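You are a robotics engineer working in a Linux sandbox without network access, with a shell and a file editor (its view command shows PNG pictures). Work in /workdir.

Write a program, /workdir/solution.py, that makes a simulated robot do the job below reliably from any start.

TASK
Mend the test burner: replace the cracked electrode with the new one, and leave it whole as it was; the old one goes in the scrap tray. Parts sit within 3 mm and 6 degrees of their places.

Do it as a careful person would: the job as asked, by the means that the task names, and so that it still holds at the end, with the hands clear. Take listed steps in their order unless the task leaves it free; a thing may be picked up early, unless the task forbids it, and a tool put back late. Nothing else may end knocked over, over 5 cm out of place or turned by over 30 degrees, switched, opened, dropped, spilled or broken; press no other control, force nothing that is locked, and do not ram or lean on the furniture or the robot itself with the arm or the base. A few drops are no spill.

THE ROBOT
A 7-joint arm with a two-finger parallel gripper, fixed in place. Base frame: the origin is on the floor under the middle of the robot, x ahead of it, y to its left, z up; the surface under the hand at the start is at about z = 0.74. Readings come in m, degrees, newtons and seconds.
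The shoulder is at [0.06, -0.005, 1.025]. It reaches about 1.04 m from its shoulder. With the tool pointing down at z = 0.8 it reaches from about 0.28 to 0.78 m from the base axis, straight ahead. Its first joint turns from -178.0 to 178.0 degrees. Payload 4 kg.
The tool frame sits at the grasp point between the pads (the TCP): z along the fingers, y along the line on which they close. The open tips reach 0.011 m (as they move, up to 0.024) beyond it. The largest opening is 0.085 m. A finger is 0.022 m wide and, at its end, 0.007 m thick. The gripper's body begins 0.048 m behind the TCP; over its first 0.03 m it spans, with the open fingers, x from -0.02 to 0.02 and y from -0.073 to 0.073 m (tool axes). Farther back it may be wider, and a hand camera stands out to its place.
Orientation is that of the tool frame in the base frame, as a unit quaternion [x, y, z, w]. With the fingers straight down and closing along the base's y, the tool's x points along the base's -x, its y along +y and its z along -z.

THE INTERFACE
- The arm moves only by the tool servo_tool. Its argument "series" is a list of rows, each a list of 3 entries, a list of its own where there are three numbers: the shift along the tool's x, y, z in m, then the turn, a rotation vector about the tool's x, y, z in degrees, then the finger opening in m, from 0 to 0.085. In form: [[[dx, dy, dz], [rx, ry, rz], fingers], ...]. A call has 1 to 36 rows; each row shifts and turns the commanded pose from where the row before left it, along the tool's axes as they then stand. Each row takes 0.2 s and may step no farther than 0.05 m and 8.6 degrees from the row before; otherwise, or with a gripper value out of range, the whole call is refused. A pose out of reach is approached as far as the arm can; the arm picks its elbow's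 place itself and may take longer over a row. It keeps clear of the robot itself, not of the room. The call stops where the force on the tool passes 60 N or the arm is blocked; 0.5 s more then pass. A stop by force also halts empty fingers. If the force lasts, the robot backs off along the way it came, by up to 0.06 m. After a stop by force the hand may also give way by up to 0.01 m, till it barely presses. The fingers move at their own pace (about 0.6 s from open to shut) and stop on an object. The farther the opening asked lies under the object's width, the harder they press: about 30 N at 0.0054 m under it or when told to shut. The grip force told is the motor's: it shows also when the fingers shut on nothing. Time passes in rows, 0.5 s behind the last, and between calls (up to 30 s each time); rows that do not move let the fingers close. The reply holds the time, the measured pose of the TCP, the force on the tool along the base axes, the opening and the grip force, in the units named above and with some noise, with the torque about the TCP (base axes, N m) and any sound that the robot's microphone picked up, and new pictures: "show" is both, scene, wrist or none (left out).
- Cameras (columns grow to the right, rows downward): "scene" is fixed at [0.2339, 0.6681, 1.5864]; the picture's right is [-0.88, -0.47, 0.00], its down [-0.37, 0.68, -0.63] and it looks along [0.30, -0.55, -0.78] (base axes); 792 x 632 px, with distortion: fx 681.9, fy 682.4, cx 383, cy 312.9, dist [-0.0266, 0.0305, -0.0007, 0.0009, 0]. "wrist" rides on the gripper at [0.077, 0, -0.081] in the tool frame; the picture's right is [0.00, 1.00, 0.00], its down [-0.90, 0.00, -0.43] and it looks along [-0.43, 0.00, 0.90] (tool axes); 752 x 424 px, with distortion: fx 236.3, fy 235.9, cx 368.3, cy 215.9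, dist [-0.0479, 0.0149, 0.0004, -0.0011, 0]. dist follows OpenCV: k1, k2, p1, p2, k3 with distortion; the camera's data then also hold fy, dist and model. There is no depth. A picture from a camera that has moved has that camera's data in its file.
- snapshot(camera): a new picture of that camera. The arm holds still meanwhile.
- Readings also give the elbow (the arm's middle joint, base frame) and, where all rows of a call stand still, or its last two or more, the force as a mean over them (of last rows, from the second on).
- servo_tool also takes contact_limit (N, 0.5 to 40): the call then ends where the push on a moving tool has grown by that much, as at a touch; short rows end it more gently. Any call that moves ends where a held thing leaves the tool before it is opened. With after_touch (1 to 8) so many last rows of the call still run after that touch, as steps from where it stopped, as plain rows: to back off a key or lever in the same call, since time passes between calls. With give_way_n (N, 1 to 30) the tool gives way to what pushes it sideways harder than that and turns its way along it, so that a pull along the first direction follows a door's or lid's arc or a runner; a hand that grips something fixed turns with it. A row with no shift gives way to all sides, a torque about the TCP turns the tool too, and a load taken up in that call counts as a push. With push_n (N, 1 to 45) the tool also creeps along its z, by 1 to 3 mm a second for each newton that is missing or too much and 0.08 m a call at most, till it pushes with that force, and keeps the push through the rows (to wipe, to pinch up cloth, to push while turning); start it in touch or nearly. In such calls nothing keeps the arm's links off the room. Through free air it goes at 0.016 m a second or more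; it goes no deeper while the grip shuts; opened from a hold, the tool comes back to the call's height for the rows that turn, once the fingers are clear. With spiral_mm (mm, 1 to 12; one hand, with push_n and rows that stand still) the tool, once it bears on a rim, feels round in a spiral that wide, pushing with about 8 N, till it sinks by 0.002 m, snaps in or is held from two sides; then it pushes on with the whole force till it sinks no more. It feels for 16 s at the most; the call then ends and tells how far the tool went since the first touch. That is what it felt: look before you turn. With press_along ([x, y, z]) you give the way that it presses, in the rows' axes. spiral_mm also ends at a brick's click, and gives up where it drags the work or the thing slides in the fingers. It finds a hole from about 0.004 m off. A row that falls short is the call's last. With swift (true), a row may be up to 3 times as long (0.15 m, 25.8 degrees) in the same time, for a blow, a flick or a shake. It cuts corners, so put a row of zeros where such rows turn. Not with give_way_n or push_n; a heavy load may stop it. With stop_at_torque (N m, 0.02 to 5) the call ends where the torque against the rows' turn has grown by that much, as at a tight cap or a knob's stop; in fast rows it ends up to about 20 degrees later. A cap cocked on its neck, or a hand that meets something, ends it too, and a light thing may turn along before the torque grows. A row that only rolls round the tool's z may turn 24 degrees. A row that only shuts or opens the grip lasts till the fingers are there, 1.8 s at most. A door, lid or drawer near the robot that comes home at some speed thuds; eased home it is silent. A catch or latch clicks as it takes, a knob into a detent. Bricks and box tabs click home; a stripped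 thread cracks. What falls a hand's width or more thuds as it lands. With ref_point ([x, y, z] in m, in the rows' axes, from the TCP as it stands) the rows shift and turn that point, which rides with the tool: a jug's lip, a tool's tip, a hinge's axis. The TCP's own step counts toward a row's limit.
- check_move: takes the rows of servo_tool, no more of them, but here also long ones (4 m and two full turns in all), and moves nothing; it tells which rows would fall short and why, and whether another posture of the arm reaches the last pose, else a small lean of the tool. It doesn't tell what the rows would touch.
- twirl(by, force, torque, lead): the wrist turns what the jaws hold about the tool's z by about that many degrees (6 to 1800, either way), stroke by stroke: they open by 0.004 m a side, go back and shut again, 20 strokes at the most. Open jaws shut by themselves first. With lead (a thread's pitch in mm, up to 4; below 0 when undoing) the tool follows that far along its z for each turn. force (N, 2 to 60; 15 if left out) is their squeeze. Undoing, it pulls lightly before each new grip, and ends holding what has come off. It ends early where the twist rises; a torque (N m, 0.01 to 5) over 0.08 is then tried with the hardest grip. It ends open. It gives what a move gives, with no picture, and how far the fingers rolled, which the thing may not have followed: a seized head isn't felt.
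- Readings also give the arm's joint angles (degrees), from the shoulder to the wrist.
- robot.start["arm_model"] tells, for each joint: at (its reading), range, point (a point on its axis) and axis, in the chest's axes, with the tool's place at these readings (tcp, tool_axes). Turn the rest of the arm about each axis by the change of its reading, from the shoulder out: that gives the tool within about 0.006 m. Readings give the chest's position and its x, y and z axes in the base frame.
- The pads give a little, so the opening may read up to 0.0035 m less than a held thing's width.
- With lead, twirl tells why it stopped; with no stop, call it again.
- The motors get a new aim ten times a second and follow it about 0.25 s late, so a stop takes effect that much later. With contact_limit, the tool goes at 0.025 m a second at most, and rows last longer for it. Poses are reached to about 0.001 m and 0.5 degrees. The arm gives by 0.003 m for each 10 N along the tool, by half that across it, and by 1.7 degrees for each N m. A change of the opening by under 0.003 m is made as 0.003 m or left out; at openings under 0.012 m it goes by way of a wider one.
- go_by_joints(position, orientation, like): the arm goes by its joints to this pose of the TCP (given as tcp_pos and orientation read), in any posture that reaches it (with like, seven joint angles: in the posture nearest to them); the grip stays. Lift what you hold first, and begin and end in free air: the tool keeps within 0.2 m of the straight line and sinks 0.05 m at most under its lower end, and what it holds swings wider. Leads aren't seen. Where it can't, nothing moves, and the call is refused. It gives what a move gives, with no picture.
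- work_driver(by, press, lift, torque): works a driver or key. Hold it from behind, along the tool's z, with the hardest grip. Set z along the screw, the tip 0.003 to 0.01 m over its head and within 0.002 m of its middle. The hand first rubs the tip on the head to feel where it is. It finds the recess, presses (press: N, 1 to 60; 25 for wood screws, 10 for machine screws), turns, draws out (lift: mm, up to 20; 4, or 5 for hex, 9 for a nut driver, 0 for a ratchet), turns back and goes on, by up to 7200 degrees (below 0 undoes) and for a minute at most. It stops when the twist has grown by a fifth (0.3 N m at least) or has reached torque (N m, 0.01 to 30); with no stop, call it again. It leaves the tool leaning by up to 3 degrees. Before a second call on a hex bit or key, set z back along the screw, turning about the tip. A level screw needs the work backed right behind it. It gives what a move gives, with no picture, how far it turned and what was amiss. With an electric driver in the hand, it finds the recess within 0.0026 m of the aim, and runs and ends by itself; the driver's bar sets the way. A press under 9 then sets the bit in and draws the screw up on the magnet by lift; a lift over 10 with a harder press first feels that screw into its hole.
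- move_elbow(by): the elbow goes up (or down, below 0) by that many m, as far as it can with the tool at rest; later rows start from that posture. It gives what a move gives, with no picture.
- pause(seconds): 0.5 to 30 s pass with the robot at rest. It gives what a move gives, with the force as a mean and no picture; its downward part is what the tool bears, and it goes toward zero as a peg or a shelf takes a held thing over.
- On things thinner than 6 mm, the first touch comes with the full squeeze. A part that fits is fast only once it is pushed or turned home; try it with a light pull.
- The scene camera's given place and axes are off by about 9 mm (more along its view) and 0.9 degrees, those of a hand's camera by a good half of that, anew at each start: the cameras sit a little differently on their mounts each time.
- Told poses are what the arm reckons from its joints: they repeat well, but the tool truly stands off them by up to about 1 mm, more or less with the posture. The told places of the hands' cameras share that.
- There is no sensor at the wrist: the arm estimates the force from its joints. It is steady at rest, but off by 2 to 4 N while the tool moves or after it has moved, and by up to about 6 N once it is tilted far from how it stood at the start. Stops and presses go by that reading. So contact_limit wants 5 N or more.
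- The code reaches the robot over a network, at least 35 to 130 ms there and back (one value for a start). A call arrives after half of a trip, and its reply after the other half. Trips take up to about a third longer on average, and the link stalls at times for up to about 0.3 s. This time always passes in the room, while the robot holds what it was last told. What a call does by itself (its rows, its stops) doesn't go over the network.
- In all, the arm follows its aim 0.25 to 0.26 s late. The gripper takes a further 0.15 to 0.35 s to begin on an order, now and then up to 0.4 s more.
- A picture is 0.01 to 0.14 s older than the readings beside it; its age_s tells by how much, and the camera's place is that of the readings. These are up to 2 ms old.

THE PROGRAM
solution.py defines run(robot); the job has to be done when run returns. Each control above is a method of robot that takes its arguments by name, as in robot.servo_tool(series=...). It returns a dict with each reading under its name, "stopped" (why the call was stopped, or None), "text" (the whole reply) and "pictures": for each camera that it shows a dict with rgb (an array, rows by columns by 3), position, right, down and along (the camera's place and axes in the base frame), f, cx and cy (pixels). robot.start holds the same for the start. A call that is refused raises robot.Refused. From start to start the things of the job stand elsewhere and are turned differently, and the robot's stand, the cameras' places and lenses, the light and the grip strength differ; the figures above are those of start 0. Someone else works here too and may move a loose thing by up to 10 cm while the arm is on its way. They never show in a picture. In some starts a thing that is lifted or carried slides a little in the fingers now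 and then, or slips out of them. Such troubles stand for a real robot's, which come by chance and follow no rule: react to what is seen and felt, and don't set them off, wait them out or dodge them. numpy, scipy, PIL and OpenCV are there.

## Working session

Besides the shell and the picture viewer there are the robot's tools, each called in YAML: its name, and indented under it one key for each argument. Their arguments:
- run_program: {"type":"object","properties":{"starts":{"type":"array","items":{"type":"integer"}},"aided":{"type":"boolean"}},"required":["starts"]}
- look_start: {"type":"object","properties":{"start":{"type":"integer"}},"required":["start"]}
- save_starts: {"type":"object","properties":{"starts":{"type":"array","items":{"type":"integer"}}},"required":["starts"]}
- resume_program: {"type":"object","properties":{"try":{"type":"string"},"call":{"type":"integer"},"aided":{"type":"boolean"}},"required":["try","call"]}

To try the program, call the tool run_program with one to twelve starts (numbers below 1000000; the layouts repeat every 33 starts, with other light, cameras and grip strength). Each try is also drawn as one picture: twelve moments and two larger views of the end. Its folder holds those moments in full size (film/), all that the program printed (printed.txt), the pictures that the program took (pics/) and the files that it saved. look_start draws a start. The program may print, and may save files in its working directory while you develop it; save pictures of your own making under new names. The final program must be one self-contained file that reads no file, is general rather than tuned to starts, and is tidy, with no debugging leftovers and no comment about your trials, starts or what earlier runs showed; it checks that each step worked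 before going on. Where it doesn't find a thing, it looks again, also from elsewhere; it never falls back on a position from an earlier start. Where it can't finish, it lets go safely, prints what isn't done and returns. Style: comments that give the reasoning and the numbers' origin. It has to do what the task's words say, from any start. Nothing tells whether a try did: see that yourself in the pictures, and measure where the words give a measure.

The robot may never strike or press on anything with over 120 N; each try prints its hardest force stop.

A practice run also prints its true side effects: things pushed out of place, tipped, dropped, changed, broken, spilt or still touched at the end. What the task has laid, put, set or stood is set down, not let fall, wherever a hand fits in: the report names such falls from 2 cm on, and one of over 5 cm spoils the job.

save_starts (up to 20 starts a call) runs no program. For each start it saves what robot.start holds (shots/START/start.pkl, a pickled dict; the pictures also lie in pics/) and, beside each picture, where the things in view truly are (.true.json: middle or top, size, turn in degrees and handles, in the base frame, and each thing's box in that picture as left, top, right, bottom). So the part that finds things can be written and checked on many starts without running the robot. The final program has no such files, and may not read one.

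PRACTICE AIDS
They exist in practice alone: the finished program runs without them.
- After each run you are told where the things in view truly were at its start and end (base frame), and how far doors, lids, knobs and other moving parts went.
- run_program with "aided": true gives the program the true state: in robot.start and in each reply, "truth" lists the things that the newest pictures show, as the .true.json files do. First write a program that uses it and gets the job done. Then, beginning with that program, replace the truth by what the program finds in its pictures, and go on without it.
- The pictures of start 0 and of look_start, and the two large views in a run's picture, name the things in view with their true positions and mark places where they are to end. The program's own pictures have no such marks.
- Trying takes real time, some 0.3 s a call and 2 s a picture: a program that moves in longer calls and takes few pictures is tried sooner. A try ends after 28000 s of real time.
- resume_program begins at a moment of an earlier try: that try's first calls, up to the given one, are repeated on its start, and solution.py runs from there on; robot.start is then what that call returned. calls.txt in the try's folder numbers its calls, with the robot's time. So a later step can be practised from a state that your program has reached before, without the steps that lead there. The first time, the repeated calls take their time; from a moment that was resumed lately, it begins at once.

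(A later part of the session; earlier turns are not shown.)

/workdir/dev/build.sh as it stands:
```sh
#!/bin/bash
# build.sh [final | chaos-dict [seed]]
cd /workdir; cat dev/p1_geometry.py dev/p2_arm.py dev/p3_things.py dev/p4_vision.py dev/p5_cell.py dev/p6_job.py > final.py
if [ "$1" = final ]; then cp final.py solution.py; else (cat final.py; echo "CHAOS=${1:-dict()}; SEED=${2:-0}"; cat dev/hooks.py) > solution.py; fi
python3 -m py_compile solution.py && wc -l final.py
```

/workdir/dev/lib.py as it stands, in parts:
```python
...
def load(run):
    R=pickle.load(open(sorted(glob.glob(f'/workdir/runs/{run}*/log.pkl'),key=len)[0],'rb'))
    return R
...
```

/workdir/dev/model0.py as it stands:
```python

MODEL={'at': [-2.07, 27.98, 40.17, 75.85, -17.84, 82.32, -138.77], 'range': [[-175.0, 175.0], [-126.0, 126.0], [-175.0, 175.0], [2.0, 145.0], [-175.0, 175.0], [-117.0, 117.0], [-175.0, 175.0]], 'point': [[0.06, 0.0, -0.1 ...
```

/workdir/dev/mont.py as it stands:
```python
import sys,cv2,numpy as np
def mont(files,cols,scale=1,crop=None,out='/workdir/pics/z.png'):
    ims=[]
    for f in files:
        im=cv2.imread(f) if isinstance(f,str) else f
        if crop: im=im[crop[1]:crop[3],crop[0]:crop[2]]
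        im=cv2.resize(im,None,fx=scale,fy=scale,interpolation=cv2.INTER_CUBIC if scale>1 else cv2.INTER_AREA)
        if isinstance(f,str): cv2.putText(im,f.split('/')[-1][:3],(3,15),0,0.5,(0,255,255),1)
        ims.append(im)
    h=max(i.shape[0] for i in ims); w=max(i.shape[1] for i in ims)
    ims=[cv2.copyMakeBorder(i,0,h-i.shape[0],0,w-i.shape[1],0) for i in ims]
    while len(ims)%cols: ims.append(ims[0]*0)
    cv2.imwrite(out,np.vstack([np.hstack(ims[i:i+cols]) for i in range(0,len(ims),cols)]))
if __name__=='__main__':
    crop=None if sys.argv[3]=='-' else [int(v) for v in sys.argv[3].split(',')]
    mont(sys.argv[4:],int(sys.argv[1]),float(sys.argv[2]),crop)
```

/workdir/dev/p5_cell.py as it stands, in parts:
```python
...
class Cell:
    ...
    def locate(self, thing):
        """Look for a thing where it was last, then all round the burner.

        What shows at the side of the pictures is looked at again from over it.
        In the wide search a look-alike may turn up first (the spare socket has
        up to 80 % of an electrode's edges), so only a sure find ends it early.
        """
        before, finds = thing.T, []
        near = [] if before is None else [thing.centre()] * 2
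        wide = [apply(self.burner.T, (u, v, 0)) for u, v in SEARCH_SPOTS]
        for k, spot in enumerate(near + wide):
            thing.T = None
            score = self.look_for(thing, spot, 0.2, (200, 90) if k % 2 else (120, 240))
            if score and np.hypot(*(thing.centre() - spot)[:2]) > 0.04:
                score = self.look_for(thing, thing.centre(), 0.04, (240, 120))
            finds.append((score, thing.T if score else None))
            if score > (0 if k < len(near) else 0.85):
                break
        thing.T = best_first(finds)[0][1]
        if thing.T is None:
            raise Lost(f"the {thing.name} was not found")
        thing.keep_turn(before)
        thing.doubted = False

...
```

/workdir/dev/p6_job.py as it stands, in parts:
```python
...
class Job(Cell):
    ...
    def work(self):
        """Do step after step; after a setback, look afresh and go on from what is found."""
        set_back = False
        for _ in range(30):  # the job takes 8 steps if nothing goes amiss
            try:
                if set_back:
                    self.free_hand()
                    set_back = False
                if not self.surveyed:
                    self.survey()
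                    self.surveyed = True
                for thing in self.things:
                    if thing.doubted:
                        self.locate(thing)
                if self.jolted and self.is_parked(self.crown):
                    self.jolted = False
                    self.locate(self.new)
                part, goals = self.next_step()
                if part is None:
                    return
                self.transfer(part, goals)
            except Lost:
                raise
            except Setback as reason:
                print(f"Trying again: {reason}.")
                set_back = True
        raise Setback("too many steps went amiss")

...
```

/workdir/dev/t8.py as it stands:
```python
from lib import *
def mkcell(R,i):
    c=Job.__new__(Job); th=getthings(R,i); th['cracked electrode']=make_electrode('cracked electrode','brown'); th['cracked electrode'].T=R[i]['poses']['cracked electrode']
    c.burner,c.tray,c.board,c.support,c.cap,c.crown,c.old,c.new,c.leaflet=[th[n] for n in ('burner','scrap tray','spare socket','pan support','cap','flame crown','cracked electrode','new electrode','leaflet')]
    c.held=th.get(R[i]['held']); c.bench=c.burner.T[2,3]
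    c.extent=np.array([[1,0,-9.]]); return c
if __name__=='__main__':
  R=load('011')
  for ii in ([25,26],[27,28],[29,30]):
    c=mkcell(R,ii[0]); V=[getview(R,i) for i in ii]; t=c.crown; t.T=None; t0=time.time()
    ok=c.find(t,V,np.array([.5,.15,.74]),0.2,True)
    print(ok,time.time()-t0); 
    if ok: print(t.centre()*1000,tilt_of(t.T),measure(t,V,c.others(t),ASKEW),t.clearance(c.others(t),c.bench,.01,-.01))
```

resume_program:
  try: "055_start12"
  call: 42
  aided: true

```text
start 12: the program ran to its end; ended at 145 s after 0 calls; force stops 0; side effects: none; picture: runs/056_start12/film.png
truly, at the start (base frame, m): new electrode middle [0.665, -0.169, 0.759], turned 97.0 degrees; flame crown middle [0.52, 0.0, 0.789], turned 180.0 degrees; enamel cap middle [0.52, 0.0, 0.807], turned -90.0 degrees; pan support middle [0.52, 0.0, 0.801], turned -90.0 degrees; cracked electrode middle [0.489, 0.0, 0.792], turned -90.0 degrees; scrap tray top [0.57, 0.3, 0.746], turned -90.0 degrees; scrap tray middle [0.57, 0.3, 0.757], turned -90.0 degrees; leaflet middle [0.803, 0.128, 0.873], turned -92.0 degrees
truly, at the end (base frame, m): new electrode middle [0.665, -0.169, 0.759], turned 97.0 degrees; flame crown middle [0.52, 0.0, 0.789], turned 180.0 degrees; enamel cap middle [0.52, 0.0, 0.807], turned -90.0 degrees; pan support middle [0.505, -0.157, 0.796], turned -11.0 degrees; cracked electrode middle [0.489, 0.0, 0.792], turned -90.0 degrees; scrap tray top [0.57, 0.3, 0.746], turned -90.0 degrees; electrode board middle [0.571, -0.2, 0.749], turned -90.0 degrees; leaflet middle [0.803, 0.128, 0.873], turned -92.0 degrees; scrap tray middle [0.57, 0.3, 0.757], turned -90.0 degrees
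~~~~~~~~~^^
  File "solution.py", line 1166, in survey
    views = self.find_burner()
  File "solution.py", line 1186, in find_burner
    view = View(self.robot.start["pictures"]["scene"], Mount(), make_hand(arm.tool, arm.gap))
                ~~~~~~~~~~~~~~~~~~~~~~~~~~~~^^^^^^^^^
KeyError: 'scene'
```

resume_program:
  try: "055_start16"
  call: 42
  aided: true

```text
start 16: the program ran to its end; ended at 141 s after 0 calls; force stops 0; side effects: none; picture: runs/057_start16/film.png
truly, at the start (base frame, m): new electrode middle [0.43, 0.005, 0.759], turned 119.0 degrees; flame crown middle [0.52, 0.2, 0.789], turned 180.0 degrees; enamel cap middle [0.52, 0.2, 0.807], turned -90.0 degrees; pan support middle [0.52, 0.2, 0.801], turned -90.0 degrees; cracked electrode middle [0.489, 0.2, 0.792], turned -90.0 degrees; scrap tray top [0.57, 0.5, 0.746], turned -90.0 degrees; electrode board middle [0.57, 0.0, 0.749], turned -90.0 degrees
truly, at the end (base frame, m): new electrode middle [0.43, 0.005, 0.759], turned 119.0 degrees; flame crown middle [0.52, 0.2, 0.789], turned 180.0 degrees; enamel cap middle [0.52, 0.2, 0.807], turned -90.0 degrees; pan support middle [0.526, 0.379, 0.77], turned 62.0 degrees; cracked electrode middle [0.489, 0.2, 0.792], turned -90.0 degrees; scrap tray top [0.573, 0.508, 0.746], turned -89.0 degrees; scrap tray middle [0.573, 0.508, 0.757], turned -89.0 degrees; electrode board middle [0.57, 0.0, 0.749], turned -90.0 degrees; leaflet middle [0.81, 0.151, 0.873], turned -77.0 degrees
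~~~~~~~~~^^
  File "solution.py", line 1166, in survey
    views = self.find_burner()
  File "solution.py", line 1186, in find_burner
    view = View(self.robot.start["pictures"]["scene"], Mount(), make_hand(arm.tool, arm.gap))
                ~~~~~~~~~~~~~~~~~~~~~~~~~~~~^^^^^^^^^
KeyError: 'scene'
```

```bash
cd /workdir; cat dev/mkresume.py
```

```text
# mkresume.py RUN picture doubted-name : appends the believed state to solution.py (dev only)
from t8 import *
import model0,base64,zlib
R=load(sys.argv[1]); i=int(sys.argv[2]); c=mkcell(R,7); c.map_bench([getview(R,k) for k in range(7)])
S=dict(poses={k:None if v is None else v.tolist() for k,v in R[i]['poses'].items()},mount=R[-1]['mount'].tolist(),bench=float(R[-1]['bench']),extent=c.extent.tolist(),nb=np.int16(c.not_bare.data*1000).tolist(),model=model0.MODEL,doubted=sys.argv[3])
blob=base64.b64encode(zlib.compress(repr(S).encode())).decode()
open('/workdir/solution.py','a').write(f'''
import base64,zlib
_ST=eval(zlib.decompress(base64.b64decode("{blob}")))
_init2=Job.__init__
def _init3(self,robot):
    robot.start["arm_model"]=_ST["model"]; _init2(self,robot)
    for t in self.things:
        T=_ST["poses"].get(t.name); t.T=None if T is None else np.array(T)
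        if t.name==_ST["doubted"]: t.doubted=True; d=t
    self.mount.T=np.array(_ST["mount"]); self.bench=_ST["bench"]; self.extent=np.array(_ST["extent"]); self.not_bare=cKDTree(np.array(_ST["nb"])/1000); self.surveyed=True
    self.arm.opening=self.arm.gap
    if d.T is not None: d.T=shifted(d.T,[0,0,-0.04])
Job.__init__=_init3
''')
```

```bash
cd /workdir; export OMP_NUM_THREADS=1; dev/build.sh "dict(upto='cap')"; sed -i 's/for _ in range(30):  # the job/for _ in range(7):  # the job/' solution.py; cd dev; sed -i 's/c=mkcell(R,7); c.map_bench(\[getview(R,k) for k in range(7)\])/c=mkcell(R,10); c.map_bench([getview(R,k) for k in range(9)])/' mkresume.py; python3 mkresume.py 055_start12 14 "pan support"; cd ..; python3 -m py_compile solution.py
```

```text
1844 final.py
```

resume_program:
  try: "055_start12"
  call: 42
  aided: true

```text
start 12: the program ran to its end; ended at 273 s after 35 calls; force stops 0; side effects: none; picture: runs/058_start12/film.png
truly, at the start (base frame, m): new electrode middle [0.665, -0.169, 0.759], turned 97.0 degrees; flame crown middle [0.52, 0.0, 0.789], turned 180.0 degrees; enamel cap middle [0.52, 0.0, 0.807], turned -90.0 degrees; pan support middle [0.52, 0.0, 0.801], turned -90.0 degrees; cracked electrode middle [0.489, 0.0, 0.792], turned -90.0 degrees; scrap tray top [0.57, 0.3, 0.746], turned -90.0 degrees; scrap tray middle [0.57, 0.3, 0.757], turned -90.0 degrees; leaflet middle [0.803, 0.128, 0.873], turned -92.0 degrees
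truly, at the end (base frame, m): new electrode middle [0.665, -0.169, 0.759], turned 97.0 degrees; flame crown middle [0.52, 0.0, 0.789], turned 180.0 degrees; enamel cap middle [0.52, 0.0, 0.807], turned -90.0 degrees; pan support middle [0.439, -0.19, 0.771], turned -97.0 degrees; cracked electrode middle [0.489, 0.0, 0.792], turned -90.0 degrees; electrode board middle [0.571, -0.2, 0.749], turned -90.0 degrees
Stopped, since stop. Not done: the cracked electrode is not in the scrap tray; the new electrode is not known to be in its place; the pan support is not known to be in its place.
```

```bash
cd /workdir; export OMP_NUM_THREADS=1; dev/build.sh "dict(upto='cap')"; sed -i 's/for _ in range(30):  # the job/for _ in range(7):  # the job/' solution.py; cd dev; python3 mkresume.py 055_start16 14 "pan support"; cd ..; python3 -m py_compile solution.py
```

```text
1844 final.py
```

resume_program:
  try: "055_start16"
  call: 42
  aided: true

```text
start 16: the program ran to its end; ended at 286 s after 61 calls; force stops 0; side effects: none; picture: runs/059_start16/film.png
truly, at the start (base frame, m): new electrode middle [0.43, 0.005, 0.759], turned 119.0 degrees; flame crown middle [0.52, 0.2, 0.789], turned 180.0 degrees; enamel cap middle [0.52, 0.2, 0.807], turned -90.0 degrees; pan support middle [0.52, 0.2, 0.801], turned -90.0 degrees; cracked electrode middle [0.489, 0.2, 0.792], turned -90.0 degrees; scrap tray top [0.57, 0.5, 0.746], turned -90.0 degrees; electrode board middle [0.57, 0.0, 0.749], turned -90.0 degrees
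truly, at the end (base frame, m): new electrode middle [0.43, 0.005, 0.759], turned 119.0 degrees; flame crown middle [0.52, 0.2, 0.789], turned 180.0 degrees; enamel cap middle [0.52, 0.2, 0.807], turned -90.0 degrees; pan support middle [0.39, 0.389, 0.771], turned 14.0 degrees; cracked electrode middle [0.489, 0.2, 0.792], turned -90.0 degrees; scrap tray top [0.573, 0.508, 0.746], turned -89.0 degrees; scrap tray middle [0.573, 0.508, 0.757], turned -89.0 degrees
Stopped, since stop. Not done: the cracked electrode is not in the scrap tray; the new electrode is not known to be in its place; the pan support is not known to be in its place.
```

```bash
cd /workdir; for f in runs/058*/log.txt runs/059*/log.txt; do echo "## $f"; grep -v "measure\|choose.*False" $f | sed 's/  */ /g' | cut -c1-150 | head -60; done
```

```text
## runs/058_start12/log.txt
 145.1 c0 p-1 work
 145.1 c0 p-1 LOCATE pan support
 154.1 c5 p1 choose pan support True uvz=[ -18.74 -126.7 55.31] yaw=-11.2 tilt=87.8 ERR=[0.78 0.24 0.75] true yaw=-11.0 tilt=88
 193.3 c10 p3 choose pan support True uvz=[ -19.16 -127.1 54.62] yaw=-10.3 tilt=87.9 ERR=[ 0.28 -0.17 0.02] true yaw=-11.0 tilt=88
 193.3 c10 p3 === TRANSFER pan support on_bench cpu=148
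 193.3 c10 p3 plan w=36 rel yaw=305 lean=63 aside=-0.0 depth=8.5 strain=0.96
 193.3 c10 p3 pick
 232.7 c12 p3 MISS 1.7 {'step': 0.015} [1.5, 3.3, -1.2]
 242.3 c19 p6 grip pan support [6] 0.87 uvz=[ -20.06 -127.65 53.94] yaw=8.3 tilt=86.5 inhand waist=[ 0.58 0.01 15.16] gap=0.0372 ERR=[ 0.39 -0.68 0.08
 243.9 c20 p6 place
 244.8 c21 p7 grip pan support [7] 0.92 0.89 0.35 0.03 uvz=[ -20.57 -127.5 59.93] yaw=8.6 tilt=85.7 inhand waist=[ 0.59 0.06 15.18] gap=0.0372 ERR=[-0
 251.2 c24 p8 grip pan support [8] 0.94 0.95 0.46 0.47 uvz=[ -81.13 -190.96 11.34] yaw=-7.1 tilt=1.1 inhand waist=[ 0.6 0.03 15.24] gap=0.0368 ERR=[0.
 254.7 c26 p8 lowered to uvz=[ -80.2 -189.91 0. ] yaw=-6.4 tilt=0.0 height=1.4 force [-0.2, 0.0, -1.5]
 262.1 c30 p8 inspect
 268.0 c33 p10 SETBACK work stop
 268.0 c33 p10 free_hand
 272.9 c35 p10 END cpu=150
## runs/059_start16/log.txt
 140.8 c0 p-1 work
 140.8 c0 p-1 LOCATE pan support
 149.7 c5 p1 choose pan support True uvz=[ 6.18 178.35 60.35] yaw=-117.6 tilt=179.9 ERR=[-0.37 -0.9 -0.05] true yaw=62.0 tilt=180
 167.0 c9 p3 choose pan support True uvz=[ 6.39 178.6 60.08] yaw=-117.6 tilt=179.9 ERR=[-0.12 -0.71 -0.32] true yaw=62.0 tilt=180
 167.0 c9 p3 === TRANSFER pan support on_bench cpu=12
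 167.0 c9 p3 plan None
 167.0 c9 p3 plan None
 167.0 c9 p3 plan None
 167.0 c9 p3 plan None
 167.0 c9 p3 plan None
 167.0 c9 p3 plan None
 167.0 c9 p3 plan w=9 rel yaw=201 lean=45 aside=-0.0 depth=10.0 strain=0.69
 167.0 c9 p3 pick
 189.1 c19 p6 grip pan support [6] 0.77 uvz=[ 5.67 179.14 59.32] yaw=-27.6 tilt=179.5 inhand waist=[-0.38 -0.06 14.54] gap=0.0101 ERR=[-0.61 -0.02 -2.
 190.8 c20 p6 place
 191.5 c21 p7 grip pan support [7] 0.78 0.77 0.73 0.43 uvz=[ 5.36 179.04 67.74] yaw=-27.6 tilt=179.1 inhand waist=[-0.63 -0.09 14.79] gap=0.0101 ERR=[
 199.3 c22 p7 MISS 2.8 {'step': 0.015, 'opening': None} [-2.3, -1.8, 3.3]
 200.8 c24 p8 grip pan support [8] 0.26 0.23 0.26 0.33 uvz=[-146.41 216.98 60. ] yaw=30.2 tilt=87.9 inhand waist=[-1.15 -0.29 14.31] gap=0.0101 ERR=[5
 202.0 c25 p8 MISS 1.9 {'step': 0.004} [-3.5, 0.0, 1.1]
 204.4 c26 p8 lowered to uvz=[-144.87 216.34 49.67] yaw=29.9 tilt=88.0 height=-0.2 force [-1.5, 0.9, -2.1]
 211.6 c30 p8 LOCATE pan support
 222.6 c33 p9 MISS 2.0 {'step': 0.04, 'opening': None} [-0.2, -0.3, -0.4]
 223.3 c34 p10 choose pan support True uvz=[-145.76 218.65 49.74] yaw=-61.3 tilt=87.9 ERR=[-0.34 -0.03 -0.33] true yaw=-61.0 tilt=88
 223.3 c34 p10 === TRANSFER pan support on_bench cpu=24
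 223.3 c34 p10 plan w=36 rel yaw=73 lean=33 aside=7.5 depth=8.5 strain=0.32
 223.3 c34 p10 pick
 250.8 c43 p13 grip pan support [13] 0.96 uvz=[-145.79 218.9 49.68] yaw=29.4 tilt=87.9 inhand waist=[-8.31 -0.05 14.84] gap=0.0356 ERR=[-0.48 -0.84 -0
 252.4 c44 p13 place
 253.2 c45 p14 grip pan support [14] 0.95 0.95 0.30 0.11 uvz=[-145.7 219.27 57.27] yaw=29.4 tilt=87.8 inhand waist=[-8.16 -0.02 14.62] gap=0.0356 ERR=
 260.4 c48 p15 grip pan support [15] 0.98 0.98 0.94 0.64 uvz=[-129.07 190.37 11.66] yaw=104.5 tilt=0.1 inhand waist=[-8.13 -0.06 14.62] gap=0.0356 ERR
 263.9 c50 p15 lowered to uvz=[-129.79 190.15 0. ] yaw=104.4 tilt=0.0 height=0.8 force [-1.8, -1.4, 0.7]
 270.9 c54 p15 inspect
 280.5 c59 p17 SETBACK work stop
 280.5 c59 p17 free_hand
 285.8 c61 p17 END cpu=26
```

```bash
cd /workdir; dev/build.sh final; awk 'length>100' solution.py; grep -n -i "hook\|chaos\|pickle\|open(\|start [0-9]\|trial\|earlier\|debug\|truth" solution.py; python3 -m pyflakes solution.py 2>&1 | head; sed -n 1,60p solution.py; sed -n 455,485p solution.py; diff dev/cand_051.py solution.py
```

```text
1844 final.py
python3.13: No module named pyflakes
"""Mend the test burner: put the new electrode in place of the cracked one.

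As the leaflet shows, the pan support, the cap and the flame crown come off and
are parked on the bench, the cracked electrode goes into the scrap tray, the new
one into the socket, and the crown, the cap and the support go back on.

Each thing has a model of a few cylinders and boxes.  The models serve to find
the things in the pictures, to measure their poses by their edges, and to plan
grips and ways that touch nothing else.  The next step is always chosen from
where the parts were last seen, so a part that has slipped or has been moved is
looked for, and the work goes on from there.
"""
import contextlib
import itertools
from functools import cached_property

import cv2
import numpy as np
from scipy.ndimage import maximum_filter1d
from scipy.spatial import ConvexHull, cKDTree
from scipy.spatial.transform import Rotation

# ----------------------------------------------------------------------------
# Poses and solids.  Lengths are in metres, poses are 4x4 matrices.
# ----------------------------------------------------------------------------
MM = 1e-3
UP = np.array([0.0, 0.0, 1.0])


def pose(place=(0, 0, 0), axes=None):
    T = np.eye(4)
    T[:3, 3] = place
    if axes is not None:
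        T[:3, :3] = axes
    return T


def turn(axis, degrees):
    return Rotation.from_euler(axis, degrees, degrees=True).as_matrix()


def level(x, y, z, yaw=0.0):
    return pose((x, y, z), turn("z", yaw))


def inverse(T):
    return pose(-T[:3, :3].T @ T[:3, 3], T[:3, :3].T)


def apply(T, points):
    return np.asarray(points, float) @ T[:3, :3].T + T[:3, 3]


def shifted(T, by):
    return pose(T[:3, 3] + by, T[:3, :3])


def at_height(T, z):
    return pose((T[0, 3], T[1, 3], z), T[:3, :3])

        self.move(opening=opening, rest=5)

    def raise_elbow(self, tolerance=0.1):
        """Turning the hand swings the elbow sideways and down, toward the bench."""
        top = self.upright_posture(self.tool)[1]
        if np.linalg.norm(top - self.reply["elbow"]) > tolerance:
            self._call(self.robot.move_elbow, by=float(max(top[2] - self.reply["elbow"][2], 0.02)))

    @property
    def is_flipped(self):
        """A wrist that has passed through its straight pose may come out turned half round."""
        twisted, bent = self.reply["joint angles"][4:6]
        return bent < 0 and abs(twisted) > 90

    def unwind(self, place):
        """Go by the joints to point down at a place, with the elbow on top and no joint twisted.

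        In rows the arm keeps to the kind of posture that it is in, and may get stuck in it.
        """
        bearing = float(self.bearing(place))
        goal = pose(place, tool_axes(bearing + 180))
        for _ in range(3):  # a refusal is not always final; rows are the last resort
            with contextlib.suppress(Setback):
                self._call(self.robot.go_by_joints, position=goal[:3, 3].tolist(),
                           orientation=Rotation.from_matrix(goal[:3, :3]).as_quat().tolist(),
                           like=[bearing, 15, 0, 80, 0, 85, 0])
                self.aim = self.tool.copy() if self.reply["stopped"] else goal
                return


# ----------------------------------------------------------------------------
539a540
>     leans: further ways it can be turned, while it rests partly on something higher.
542c543
<     def __init__(self, *args, seat, entry, slack, holds, sides, **more):
---
>     def __init__(self, *args, seat, entry, slack, holds, sides, leans=(), **more):
543a545
>         self.leans = [self.resting(axes) for axes in leans]
607c609,613
<     """It is gripped by its hub, between the arms.  On its side it is tilted 88 degrees."""
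---
>     """It is gripped by its hub, between the arms.
> 
>     On its side it is tilted 88 degrees; with feet on the burner's top about 18,
>     and with one on the crown about 36.
>     """
611a618,619
>     leans = [axes @ spin for axes in turned(360, 60, 18) + turned(360, 30, 36)
>              for spin in turned(90, 11.25)]
614c622
<                 seat=(0, 0, 30), entry=4, slack=2.3, holds=holds, sides=90)
---
>                 seat=(0, 0, 30), entry=4, slack=2.3, holds=holds, sides=90, leans=leans)
1025a1034
>         self.unreached = []  # poses of the tool that the arm has failed to get to
1084a1094
>                     self.unreached.append(goal)
1275c1285
<     def places(self, thing, middle, radius):
---
>     def places(self, thing, middle, radius, step):
1277c1287
<         places = grid(np.r_[middle[:2], self.bench], radius, thing.grain)
---
>         places = grid(np.r_[middle[:2], self.bench], radius, step)
1295c1305
<     def askew_poses(self, thing, views, places):
---
>     def askew_poses(self, thing, views, middle, radius):
1301a1312
>         places = self.places(thing, middle, radius, 2 * thing.grain)
1304,1305c1315,1316
<                  for _, T in candidates(thing, layers, places, thing.rests)[:6]]
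<         return [T for score, T in found if score > 0.25]
---
>                  for _, T in candidates(thing, layers, places, thing.rests + thing.leans)[:24]]
>         return [T for score, T in best_first(found)[:8] if score > 0.25]
1310c1321,1322
<         A part has to touch something, and must not be inside anything.  If no
---
>         A part has to touch something, and must not be inside anything; but a large
>         one that is plainly seen may have pushed a loose neighbour aside.  If no
1313a1326,1327
>         firm = [other for other in others
>                 if other in (self.burner, self.leaflet) or not self.is_on_bench(other)]
1318a1333,1334
>             if gap < 0 and edges > 0.78 and thing not in self.electrodes:
>                 gap = min(thing.clearance(firm, self.bench, 4 * MM, -4 * MM), 0)
1326c1342
<         places, before = self.places(thing, middle, radius), thing.T
---
>         places, before = self.places(thing, middle, radius, thing.grain), thing.T
1335c1351
<             poses += self.askew_poses(thing, views, places)
---
>             poses += self.askew_poses(thing, views, middle, radius)
1430a1447
>         self.jolted = False  # True from a fall of the support on the burner till the crown is off
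1435c1452
<         if part.T is None or part is self.held:
---
>         if part.T is None or part is self.held or (part is self.crown and self.jolted):
1477a1495,1497
>                 if self.jolted and self.is_parked(self.crown):
>                     self.jolted = False
>                     self.locate(self.new)
1493c1513
<         return undone + [f"the {part.name} is not on the burner"
---
>         return undone + [f"the {part.name} is not known to be in its place"
1569a1590,1591
>         for T in self.unreached:  # no second try within 0.15 m and 8 degrees
>             strain += np.abs(tools - T).max(axis=(-2, -1)) < 0.15
1661c1683
<         tips = apply(tool, [(x, 0, tip_reach(opening)) for x in (-0.011, 0.011)])[:, 2].min()
---
>         tips = apply(tool, [(x, 0, tip_reach(opening)) for x in (-0.011, 0.011)])
1663c1685
<         over = (part.heights().max() - tips + 0.008) / up[2] * up
---
>         over = (max(apply(part.T, part.wireframe) @ up) - min(tips @ up) + 0.008) * up
1802a1825,1828
>             # The support's feet can strike the crown from 0.11 m off and turn it, which
>             # does not show under the cap.  The crown is then taken off and set anew.
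>             near = np.hypot(*(part.T - self.burner.T)[:2, 3]) < 0.11
>             self.jolted |= part is self.support and near
```

```bash
cd /workdir; python3 - <<'E'
p='dev/p5_cell.py'; s=open(p).read()
a='''        before, finds = thing.T, []
'''
assert s.count(a)==1
s=s.replace(a,'''        before, finds, thing.doubted = thing.T, [], True
''')
open(p,'w').write(s)
E
dev/build.sh final; awk 'length>100' solution.py; cp solution.py dev/cand_060.py
```

```text
1844 final.py
```

run_program:
  starts: [221,222,223,224,225,226,227,228,229,230,231]

```text
start 221: the program ran to its end; ended at 458 s after 204 calls; force stops 0; side effects: none; picture: runs/060_start221/film.png
truly, at the start (base frame, m): new electrode middle [0.589, 0.3, 0.759], turned -139.0 degrees; flame crown middle [0.474, 0.474, 0.789], turned -135.0 degrees; enamel cap middle [0.474, 0.474, 0.807], turned -45.0 degrees; pan support middle [0.474, 0.474, 0.801], turned -45.0 degrees; cracked electrode middle [0.452, 0.452, 0.792], turned -45.0 degrees; scrap tray top [0.297, 0.721, 0.746], turned -45.0 degrees
truly, at the end (base frame, m): new electrode middle [0.452, 0.452, 0.792], turned -141.0 degrees; flame crown middle [0.474, 0.474, 0.789], turned -136.0 degrees; enamel cap middle [0.475, 0.474, 0.807], turned -45.0 degrees; pan support middle [0.474, 0.473, 0.801], turned -45.0 degrees; cracked electrode middle [0.296, 0.722, 0.765], turned -65.0 degrees; scrap tray top [0.297, 0.721, 0.746], turned -45.0 degrees; electrode board middle [0.651, 0.368, 0.749], turned -45.0 degrees; leaflet middle [0.657, 0.73, 0.873], turned -46.0 degrees; scrap tray middle [0.297, 0.721, 0.757], turned -45.0 degrees
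The burner is whole again with the new electrode; the old one is in the scrap tray.

start 222: the program ran to its end; ended at 557 s after 230 calls; force stops 0; side effects: none; picture: runs/060_start222/film.png
truly, at the start (base frame, m): new electrode middle [0.45, 0.503, 0.759], turned -72.0 degrees; flame crown middle [0.297, 0.509, 0.789], turned -135.0 degrees; enamel cap middle [0.297, 0.509, 0.807], turned -45.0 degrees; pan support middle [0.297, 0.509, 0.801], turned -45.0 degrees; cracked electrode middle [0.275, 0.487, 0.792], turned -45.0 degrees; scrap tray top [0.12, 0.757, 0.746], turned -45.0 degrees; scrap tray middle [0.12, 0.757, 0.757], turned -45.0 degrees
truly, at the end (base frame, m): new electrode middle [0.275, 0.488, 0.792], turned -69.0 degrees; flame crown middle [0.297, 0.509, 0.789], turned -137.0 degrees; enamel cap middle [0.298, 0.509, 0.807], turned -47.0 degrees; pan support middle [0.298, 0.509, 0.801], turned -45.0 degrees; cracked electrode middle [0.12, 0.757, 0.765], turned -65.0 degrees; scrap tray top [0.12, 0.757, 0.746], turned -45.0 degrees; leaflet middle [0.493, 0.675, 0.873], turned -53.0 degrees; electrode board middle [0.474, 0.403, 0.749], turned -45.0 degrees; scrap tray middle [0.12, 0.757, 0.757], turned -45.0 degrees
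Trying again: the arm was stopped: stopped in row 11: the held thing left the tool; the commanded pose is now the measured one.
The burner is whole again with the new electrode; the old one is in the scrap tray.

start 223: the program ran to its end; ended at 468 s after 203 calls; force stops 0; side effects: none; picture: runs/060_start223/film.png
truly, at the start (base frame, m): new electrode middle [0.528, 0.342, 0.759], turned 172.0 degrees; flame crown middle [0.439, 0.509, 0.789], turned -135.0 degrees; enamel cap middle [0.438, 0.509, 0.807], turned -45.0 degrees; pan support middle [0.438, 0.509, 0.801], turned -45.0 degrees; cracked electrode middle [0.416, 0.487, 0.792], turned -45.0 degrees; scrap tray top [0.262, 0.757, 0.746], turned -45.0 degrees
truly, at the end (base frame, m): new electrode middle [0.417, 0.488, 0.792], turned 172.0 degrees; flame crown middle [0.439, 0.509, 0.789], turned -136.0 degrees; enamel cap middle [0.438, 0.509, 0.807], turned -44.0 degrees; pan support middle [0.438, 0.509, 0.801], turned -45.0 degrees; leaflet middle [0.651, 0.677, 0.873], turned -31.0 degrees; electrode board middle [0.615, 0.403, 0.749], turned -45.0 degrees; scrap tray middle [0.262, 0.757, 0.757], turned -45.0 degrees
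The burner is whole again with the new electrode; the old one is in the scrap tray.

start 224: the program ran to its end; ended at 460 s after 203 calls; force stops 0; side effects: none; picture: runs/060_start224/film.png
truly, at the start (base frame, m): new electrode middle [0.442, -0.026, 0.759], turned -74.0 degrees; flame crown middle [0.52, 0.05, 0.789], turned 180.0 degrees; enamel cap middle [0.52, 0.05, 0.807], turned -90.0 degrees; pan support middle [0.52, 0.05, 0.801], turned -90.0 degrees; cracked electrode middle [0.489, 0.05, 0.792], turned -90.0 degrees; scrap tray top [0.57, 0.35, 0.746], turned -90.0 degrees; electrode board middle [0.57, -0.15, 0.749], turned -90.0 degrees; leaflet middle [0.764, -0.023, 0.873], turned -82.0 degrees
truly, at the end (base frame, m): new electrode middle [0.488, 0.05, 0.792], turned -74.0 degrees; flame crown middle [0.52, 0.05, 0.789], turned 180.0 degrees; enamel cap middle [0.519, 0.05, 0.807], turned -90.0 degrees; pan support middle [0.521, 0.05, 0.801], turned -90.0 degrees; cracked electrode middle [0.568, 0.35, 0.765], turned -90.0 degrees; scrap tray top [0.57, 0.35, 0.746], turned -90.0 degrees; leaflet middle [0.764, -0.023, 0.873], turned -82.0 degrees; electrode board middle [0.57, -0.15, 0.749], turned -90.0 degrees; scrap tray middle [0.57, 0.35, 0.757], turned -90.0 degrees
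The burner is whole again with the new electrode; the old one is in the scrap tray.

start 225: the program ran to its end; ended at 443 s after 204 calls; force stops 0; side effects: none; picture: runs/060_start225/film.png
truly, at the start (base frame, m): new electrode middle [0.385, 0.142, 0.759], turned -146.0 degrees; flame crown middle [0.52, 0.2, 0.789], turned 180.0 degrees; enamel cap middle [0.52, 0.2, 0.807], turned -90.0 degrees; pan support middle [0.52, 0.2, 0.801], turned -90.0 degrees; cracked electrode middle [0.489, 0.2, 0.792], turned -90.0 degrees; scrap tray top [0.57, 0.5, 0.746], turned -90.0 degrees
truly, at the end (base frame, m): new electrode middle [0.489, 0.2, 0.792], turned -151.0 degrees; flame crown middle [0.52, 0.2, 0.789], turned 178.0 degrees; enamel cap middle [0.521, 0.2, 0.807], turned -91.0 degrees; pan support middle [0.521, 0.201, 0.801], turned -90.0 degrees; cracked electrode middle [0.57, 0.501, 0.765], turned -130.0 degrees; scrap tray top [0.57, 0.5, 0.746], turned -90.0 degrees; electrode board middle [0.57, 0.0, 0.749], turned -90.0 degrees; leaflet middle [0.805, 0.172, 0.873], turned -80.0 degrees; scrap tray middle [0.57, 0.5, 0.757], turned -90.0 degrees
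The burner is whole again with the new electrode; the old one is in the scrap tray.

start 226: the program ran to its end; ended at 445 s after 202 calls; force stops 0; side effects: none; picture: runs/060_start226/film.png
truly, at the start (base frame, m): new electrode middle [0.256, 0.456, 0.759], turned -23.0 degrees; flame crown middle [0.333, 0.545, 0.789], turned -135.0 degrees; enamel cap middle [0.332, 0.544, 0.807], turned -45.0 degrees; pan support middle [0.332, 0.544, 0.801], turned -45.0 degrees; cracked electrode middle [0.311, 0.522, 0.792], turned -45.0 degrees; scrap tray top [0.156, 0.792, 0.746], turned -45.0 degrees
truly, at the end (base frame, m): new electrode middle [0.311, 0.523, 0.792], turned -25.0 degrees; flame crown middle [0.333, 0.545, 0.789], turned -135.0 degrees; enamel cap middle [0.333, 0.544, 0.807], turned -44.0 degrees; pan support middle [0.332, 0.545, 0.801], turned -45.0 degrees; cracked electrode middle [0.154, 0.79, 0.765], turned -85.0 degrees; scrap tray top [0.156, 0.792, 0.746], turned -45.0 degrees; leaflet middle [0.532, 0.69, 0.873], turned -36.0 degrees; electrode board middle [0.509, 0.438, 0.749], turned -45.0 degrees; scrap tray middle [0.156, 0.792, 0.757], turned -45.0 degrees
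The burner is whole again with the new electrode; the old one is in the scrap tray.

start 227: the program ran to its end; ended at 504 s after 239 calls; force stops 0; side effects: none; picture: runs/060_start227/film.png
truly, at the start (base frame, m): new electrode middle [0.491, -0.06, 0.759], turned -85.0 degrees; flame crown middle [0.52, 0.1, 0.789], turned 180.0 degrees; enamel cap middle [0.52, 0.1, 0.807], turned -90.0 degrees; pan support middle [0.52, 0.1, 0.801], turned -90.0 degrees; cracked electrode middle [0.489, 0.1, 0.792], turned -90.0 degrees; scrap tray top [0.57, 0.4, 0.746], turned -90.0 degrees; scrap tray middle [0.57, 0.4, 0.757], turned -90.0 degrees
truly, at the end (base frame, m): new electrode middle [0.489, 0.1, 0.792], turned -81.0 degrees; flame crown middle [0.52, 0.099, 0.789], turned 179.0 degrees; enamel cap middle [0.52, 0.099, 0.807], turned -86.0 degrees; pan support middle [0.521, 0.099, 0.801], turned -90.0 degrees; electrode board middle [0.57, -0.1, 0.749], turned -90.0 degrees; leaflet middle [0.83, 0.11, 0.873], turned -87.0 degrees; scrap tray middle [0.57, 0.4, 0.757], turned -90.0 degrees
Trying again: the arm was stopped: stopped in row 7: the held thing left the tool; the commanded pose is now the measured one.
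Trying again: the arm was stopped: stopped in row 5: the held thing left the tool; the commanded pose is now the measured one.
The burner is whole again with the new electrode; the old one is in the scrap tray.

start 228: the program ran to its end; ended at 483 s after 220 calls; force stops 0; side effects: none; picture: runs/060_start228/film.png
truly, at the start (base frame, m): new electrode middle [0.273, 0.412, 0.759], turned 16.0 degrees; flame crown middle [0.297, 0.509, 0.789], turned -135.0 degrees; enamel cap middle [0.297, 0.509, 0.807], turned -45.0 degrees; pan support middle [0.297, 0.509, 0.801], turned -45.0 degrees; cracked electrode middle [0.275, 0.487, 0.792], turned -45.0 degrees; scrap tray top [0.12, 0.757, 0.746], turned -45.0 degrees; electrode board middle [0.474, 0.403, 0.749], turned -45.0 degrees; leaflet middle [0.499, 0.613, 0.873], turned -52.0 degrees
truly, at the end (base frame, m): new electrode middle [0.275, 0.487, 0.792], turned 16.0 degrees; flame crown middle [0.297, 0.508, 0.789], turned -138.0 degrees; enamel cap middle [0.297, 0.508, 0.807], turned -76.0 degrees; pan support middle [0.297, 0.509, 0.801], turned -45.0 degrees; cracked electrode middle [0.12, 0.757, 0.765], turned -66.0 degrees; scrap tray top [0.12, 0.757, 0.746], turned -45.0 degrees; leaflet middle [0.499, 0.613, 0.873], turned -52.0 degrees; electrode board middle [0.474, 0.403, 0.749], turned -45.0 degrees; scrap tray middle [0.12, 0.757, 0.757], turned -45.0 degrees
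Trying again: the arm was stopped: stopped in row 9: the held thing left the tool; the commanded pose is now the measured one.
The burner is whole again with the new electrode; the old one is in the scrap tray.

start 229: the program ran to its end; ended at 452 s after 207 calls; force stops 0; side effects: none; picture: runs/060_start229/film.png
truly, at the start (base frame, m): new electrode middle [0.334, 0.471, 0.759], turned -126.0 degrees; flame crown middle [0.439, 0.509, 0.789], turned -135.0 degrees; enamel cap middle [0.439, 0.509, 0.807], turned -45.0 degrees; pan support middle [0.439, 0.509, 0.801], turned -45.0 degrees; cracked electrode middle [0.417, 0.487, 0.792], turned -45.0 degrees; scrap tray top [0.262, 0.757, 0.746], turned -45.0 degrees
truly, at the end (base frame, m): new electrode middle [0.417, 0.487, 0.792], turned -129.0 degrees; flame crown middle [0.438, 0.509, 0.789], turned -132.0 degrees; enamel cap middle [0.438, 0.509, 0.807], turned -45.0 degrees; pan support middle [0.438, 0.509, 0.801], turned -45.0 degrees; cracked electrode middle [0.26, 0.758, 0.765], turned 15.0 degrees; scrap tray top [0.262, 0.757, 0.746], turned -45.0 degrees; electrode board middle [0.615, 0.403, 0.749], turned -45.0 degrees; leaflet middle [0.612, 0.79, 0.873], turned -42.0 degrees; scrap tray middle [0.262, 0.757, 0.757], turned -45.0 degrees
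Trying again: the arm was stopped: stopped in row 3: the arm was blocked (arm near the robot's body); the commanded pose is now the measured one.
The burner is whole again with the new electrode; the old one is in the scrap tray.

start 230: the program ran to its end; ended at 460 s after 204 calls; force stops 0; side effects: none; picture: runs/060_start230/film.png
truly, at the start (base frame, m): new electrode middle [0.477, -0.061, 0.759], turned -160.0 degrees; flame crown middle [0.52, 0.1, 0.789], turned 180.0 degrees; enamel cap middle [0.52, 0.1, 0.807], turned -90.0 degrees; pan support middle [0.52, 0.1, 0.801], turned -90.0 degrees; cracked electrode middle [0.489, 0.1, 0.792], turned -90.0 degrees; scrap tray top [0.57, 0.4, 0.746], turned -90.0 degrees; scrap tray middle [0.57, 0.4, 0.757], turned -90.0 degrees
truly, at the end (base frame, m): new electrode middle [0.49, 0.1, 0.792], turned -156.0 degrees; flame crown middle [0.52, 0.1, 0.789], turned 180.0 degrees; enamel cap middle [0.52, 0.1, 0.807], turned -93.0 degrees; pan support middle [0.521, 0.1, 0.801], turned -90.0 degrees; cracked electrode middle [0.569, 0.401, 0.765], turned -90.0 degrees; scrap tray top [0.57, 0.4, 0.746], turned -90.0 degrees; leaflet middle [0.794, 0.105, 0.873], turned -83.0 degrees; electrode board middle [0.57, -0.1, 0.749], turned -90.0 degrees; scrap tray middle [0.57, 0.4, 0.757], turned -90.0 degrees
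The burner is whole again with the new electrode; the old one is in the scrap tray.

start 231: the program ran to its end; ended at 450 s after 204 calls; force stops 0; side effects: none; picture: runs/060_start231/film.png
truly, at the start (base frame, m): new electrode middle [0.46, -0.109, 0.759], turned 10.0 degrees; flame crown middle [0.52, 0.15, 0.789], turned 180.0 degrees; enamel cap middle [0.52, 0.15, 0.807], turned -90.0 degrees; pan support middle [0.52, 0.15, 0.801], turned -90.0 degrees; cracked electrode middle [0.489, 0.15, 0.792], turned -90.0 degrees; scrap tray top [0.57, 0.45, 0.746], turned -90.0 degrees; electrode board middle [0.57, -0.05, 0.749], turned -90.0 degrees
truly, at the end (base frame, m): new electrode middle [0.489, 0.149, 0.792], turned 12.0 degrees; flame crown middle [0.521, 0.15, 0.789], turned 180.0 degrees; enamel cap middle [0.52, 0.15, 0.807], turned -90.0 degrees; pan support middle [0.52, 0.149, 0.801], turned -90.0 degrees; cracked electrode middle [0.571, 0.45, 0.765], turned -10.0 degrees; scrap tray top [0.57, 0.45, 0.746], turned -90.0 degrees; electrode board middle [0.57, -0.05, 0.749], turned -90.0 degrees; leaflet middle [0.798, 0.268, 0.873], turned -101.0 degrees; scrap tray middle [0.57, 0.45, 0.757], turned -90.0 degrees
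The burner is whole again with the new electrode; the old one is in the scrap tray.
```

```bash
cd /workdir; export OMP_NUM_THREADS=1; ls runs/060_start223/film | tail -4; ls runs/060_start223/pics | tail -3; head -60 runs/060_start229/calls.txt | tr '\n' ';' | cut -c1-1500; echo; grep -v "servo_tool$" runs/060_start229/calls.txt | head -30; python3 - <<'E'
import json,glob,cv2,numpy as np,sys
sys.path.insert(0,'dev')
from mont import mont
ims=[]
for s,P in ((223,(0.262,0.757,0.75)),(227,(0.57,0.4,0.75))):
    best=[]
    for f in sorted(glob.glob(f'runs/060_start{s}/pics/*wrist.json')):
        j=json.load(open(f)); d=np.array(P)-j['position']; z=d@j['along']
        if z>0.03:
            u=j['f']*(d@j['right'])/z+j['cx']; v=j['f']*(d@j['down'])/z+j['cy']
            if 60<u<690 and 50<v<370: best.append((f,u,v,np.linalg.norm(d)))
    near=[b for b in best if b[3]<0.26][-1]
    for f,u,v,r in (near,best[-1]):
        im=cv2.imread(f.replace('.json','.png')); x=int(np.clip(u-130,0,752-260)); y=int(np.clip(v-100,0,424-200))
        im=cv2.resize(im[y:y+200,x:x+260],None,fx=2,fy=2,interpolation=cv2.INTER_CUBIC); cv2.putText(im,f'{s} '+f.split('/')[-1][:3],(3,15),0,0.6,(0,255,255),1); ims.append(im)
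mont(ims,2)
E
```

```text
08_282s.png
09_331s.png
10_409s.png
11_468s.png
234_wrist.png
236_wrist.json
236_wrist.png
1 1.3 s servo_tool;2 2.3 s servo_tool;3 3.1 s servo_tool;4 4.2 s servo_tool;5 7.0 s servo_tool;6 11.4 s go_by_joints;7 16.1 s servo_tool;8 17.9 s servo_tool;9 18.7 s servo_tool;10 23.2 s servo_tool;11 25.4 s servo_tool;12 26.2 s servo_tool;13 28.4 s servo_tool;14 30.2 s servo_tool;15 31.0 s servo_tool;16 35.6 s servo_tool;17 37.5 s move_elbow;18 38.3 s servo_tool;19 43.0 s servo_tool;20 43.8 s servo_tool;21 58.0 s servo_tool;22 58.8 s servo_tool;23 63.3 s servo_tool;24 64.1 s servo_tool;25 67.6 s servo_tool;26 68.4 s servo_tool;27 72.9 s servo_tool;28 73.7 s servo_tool;29 108.1 s servo_tool;30 109.9 s servo_tool;31 110.7 s servo_tool;32 115.2 s servo_tool;33 116.0 s servo_tool;34 121.2 s servo_tool;35 122.0 s servo_tool;36 123.1 s servo_tool;37 123.9 s servo_tool;38 124.9 s servo_tool;39 126.8 s servo_tool;40 128.8 s servo_tool;41 129.7 s servo_tool;42 131.4 s servo_tool;43 132.2 s servo_tool;44 140.4 s servo_tool;45 141.2 s servo_tool;46 142.4 s servo_tool;47 145.0 s servo_tool;48 146.6 s servo_tool;49 148.2 s servo_tool;50 150.2 s servo_tool;51 152.4 s servo_tool;52 153.2 s servo_tool;53 156.9 s servo_tool;54 157.7 s servo_tool;55 160.9 s servo_tool;56 161.7 s servo_tool;57 162.8 s servo_tool;58 163.6 s servo_tool;59 164.6 s servo_tool;60 166.6 s servo_tool;

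6 11.4 s go_by_joints
17 37.5 s move_elbow
```

View /workdir/pics/z.png

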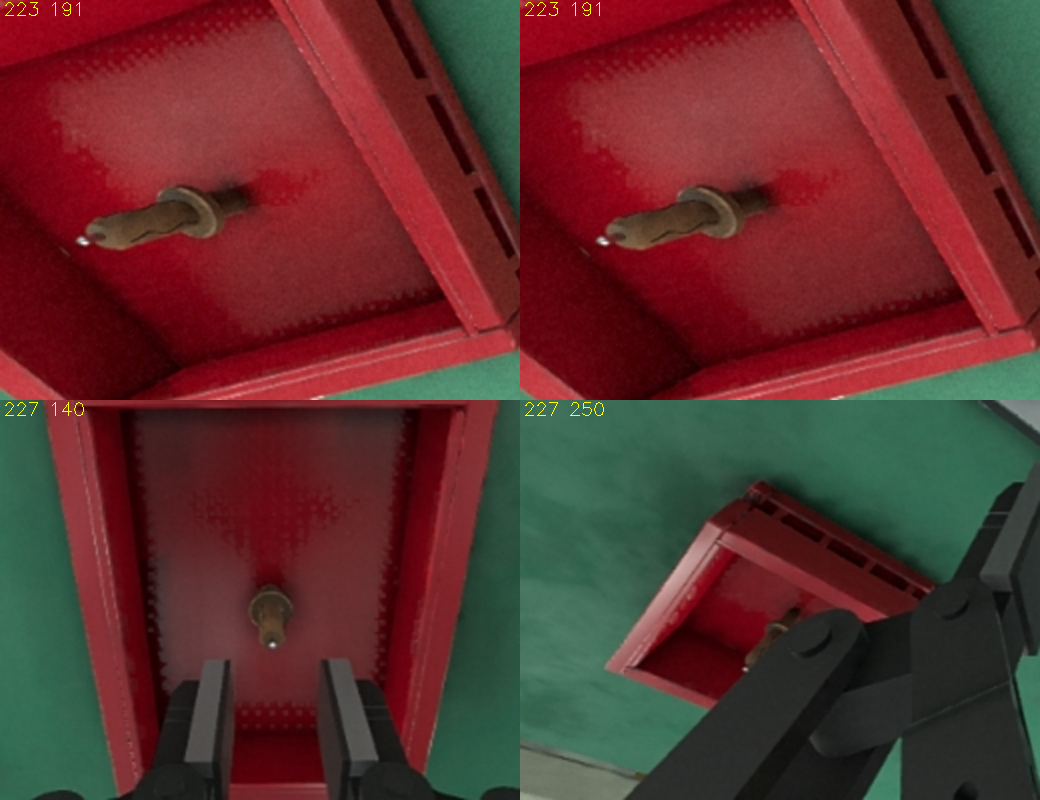

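save_starts:
  starts: [229]

```text
shots/229: start.pkl, pics/000_scene.true.json, pics/000_wrist.true.json
```

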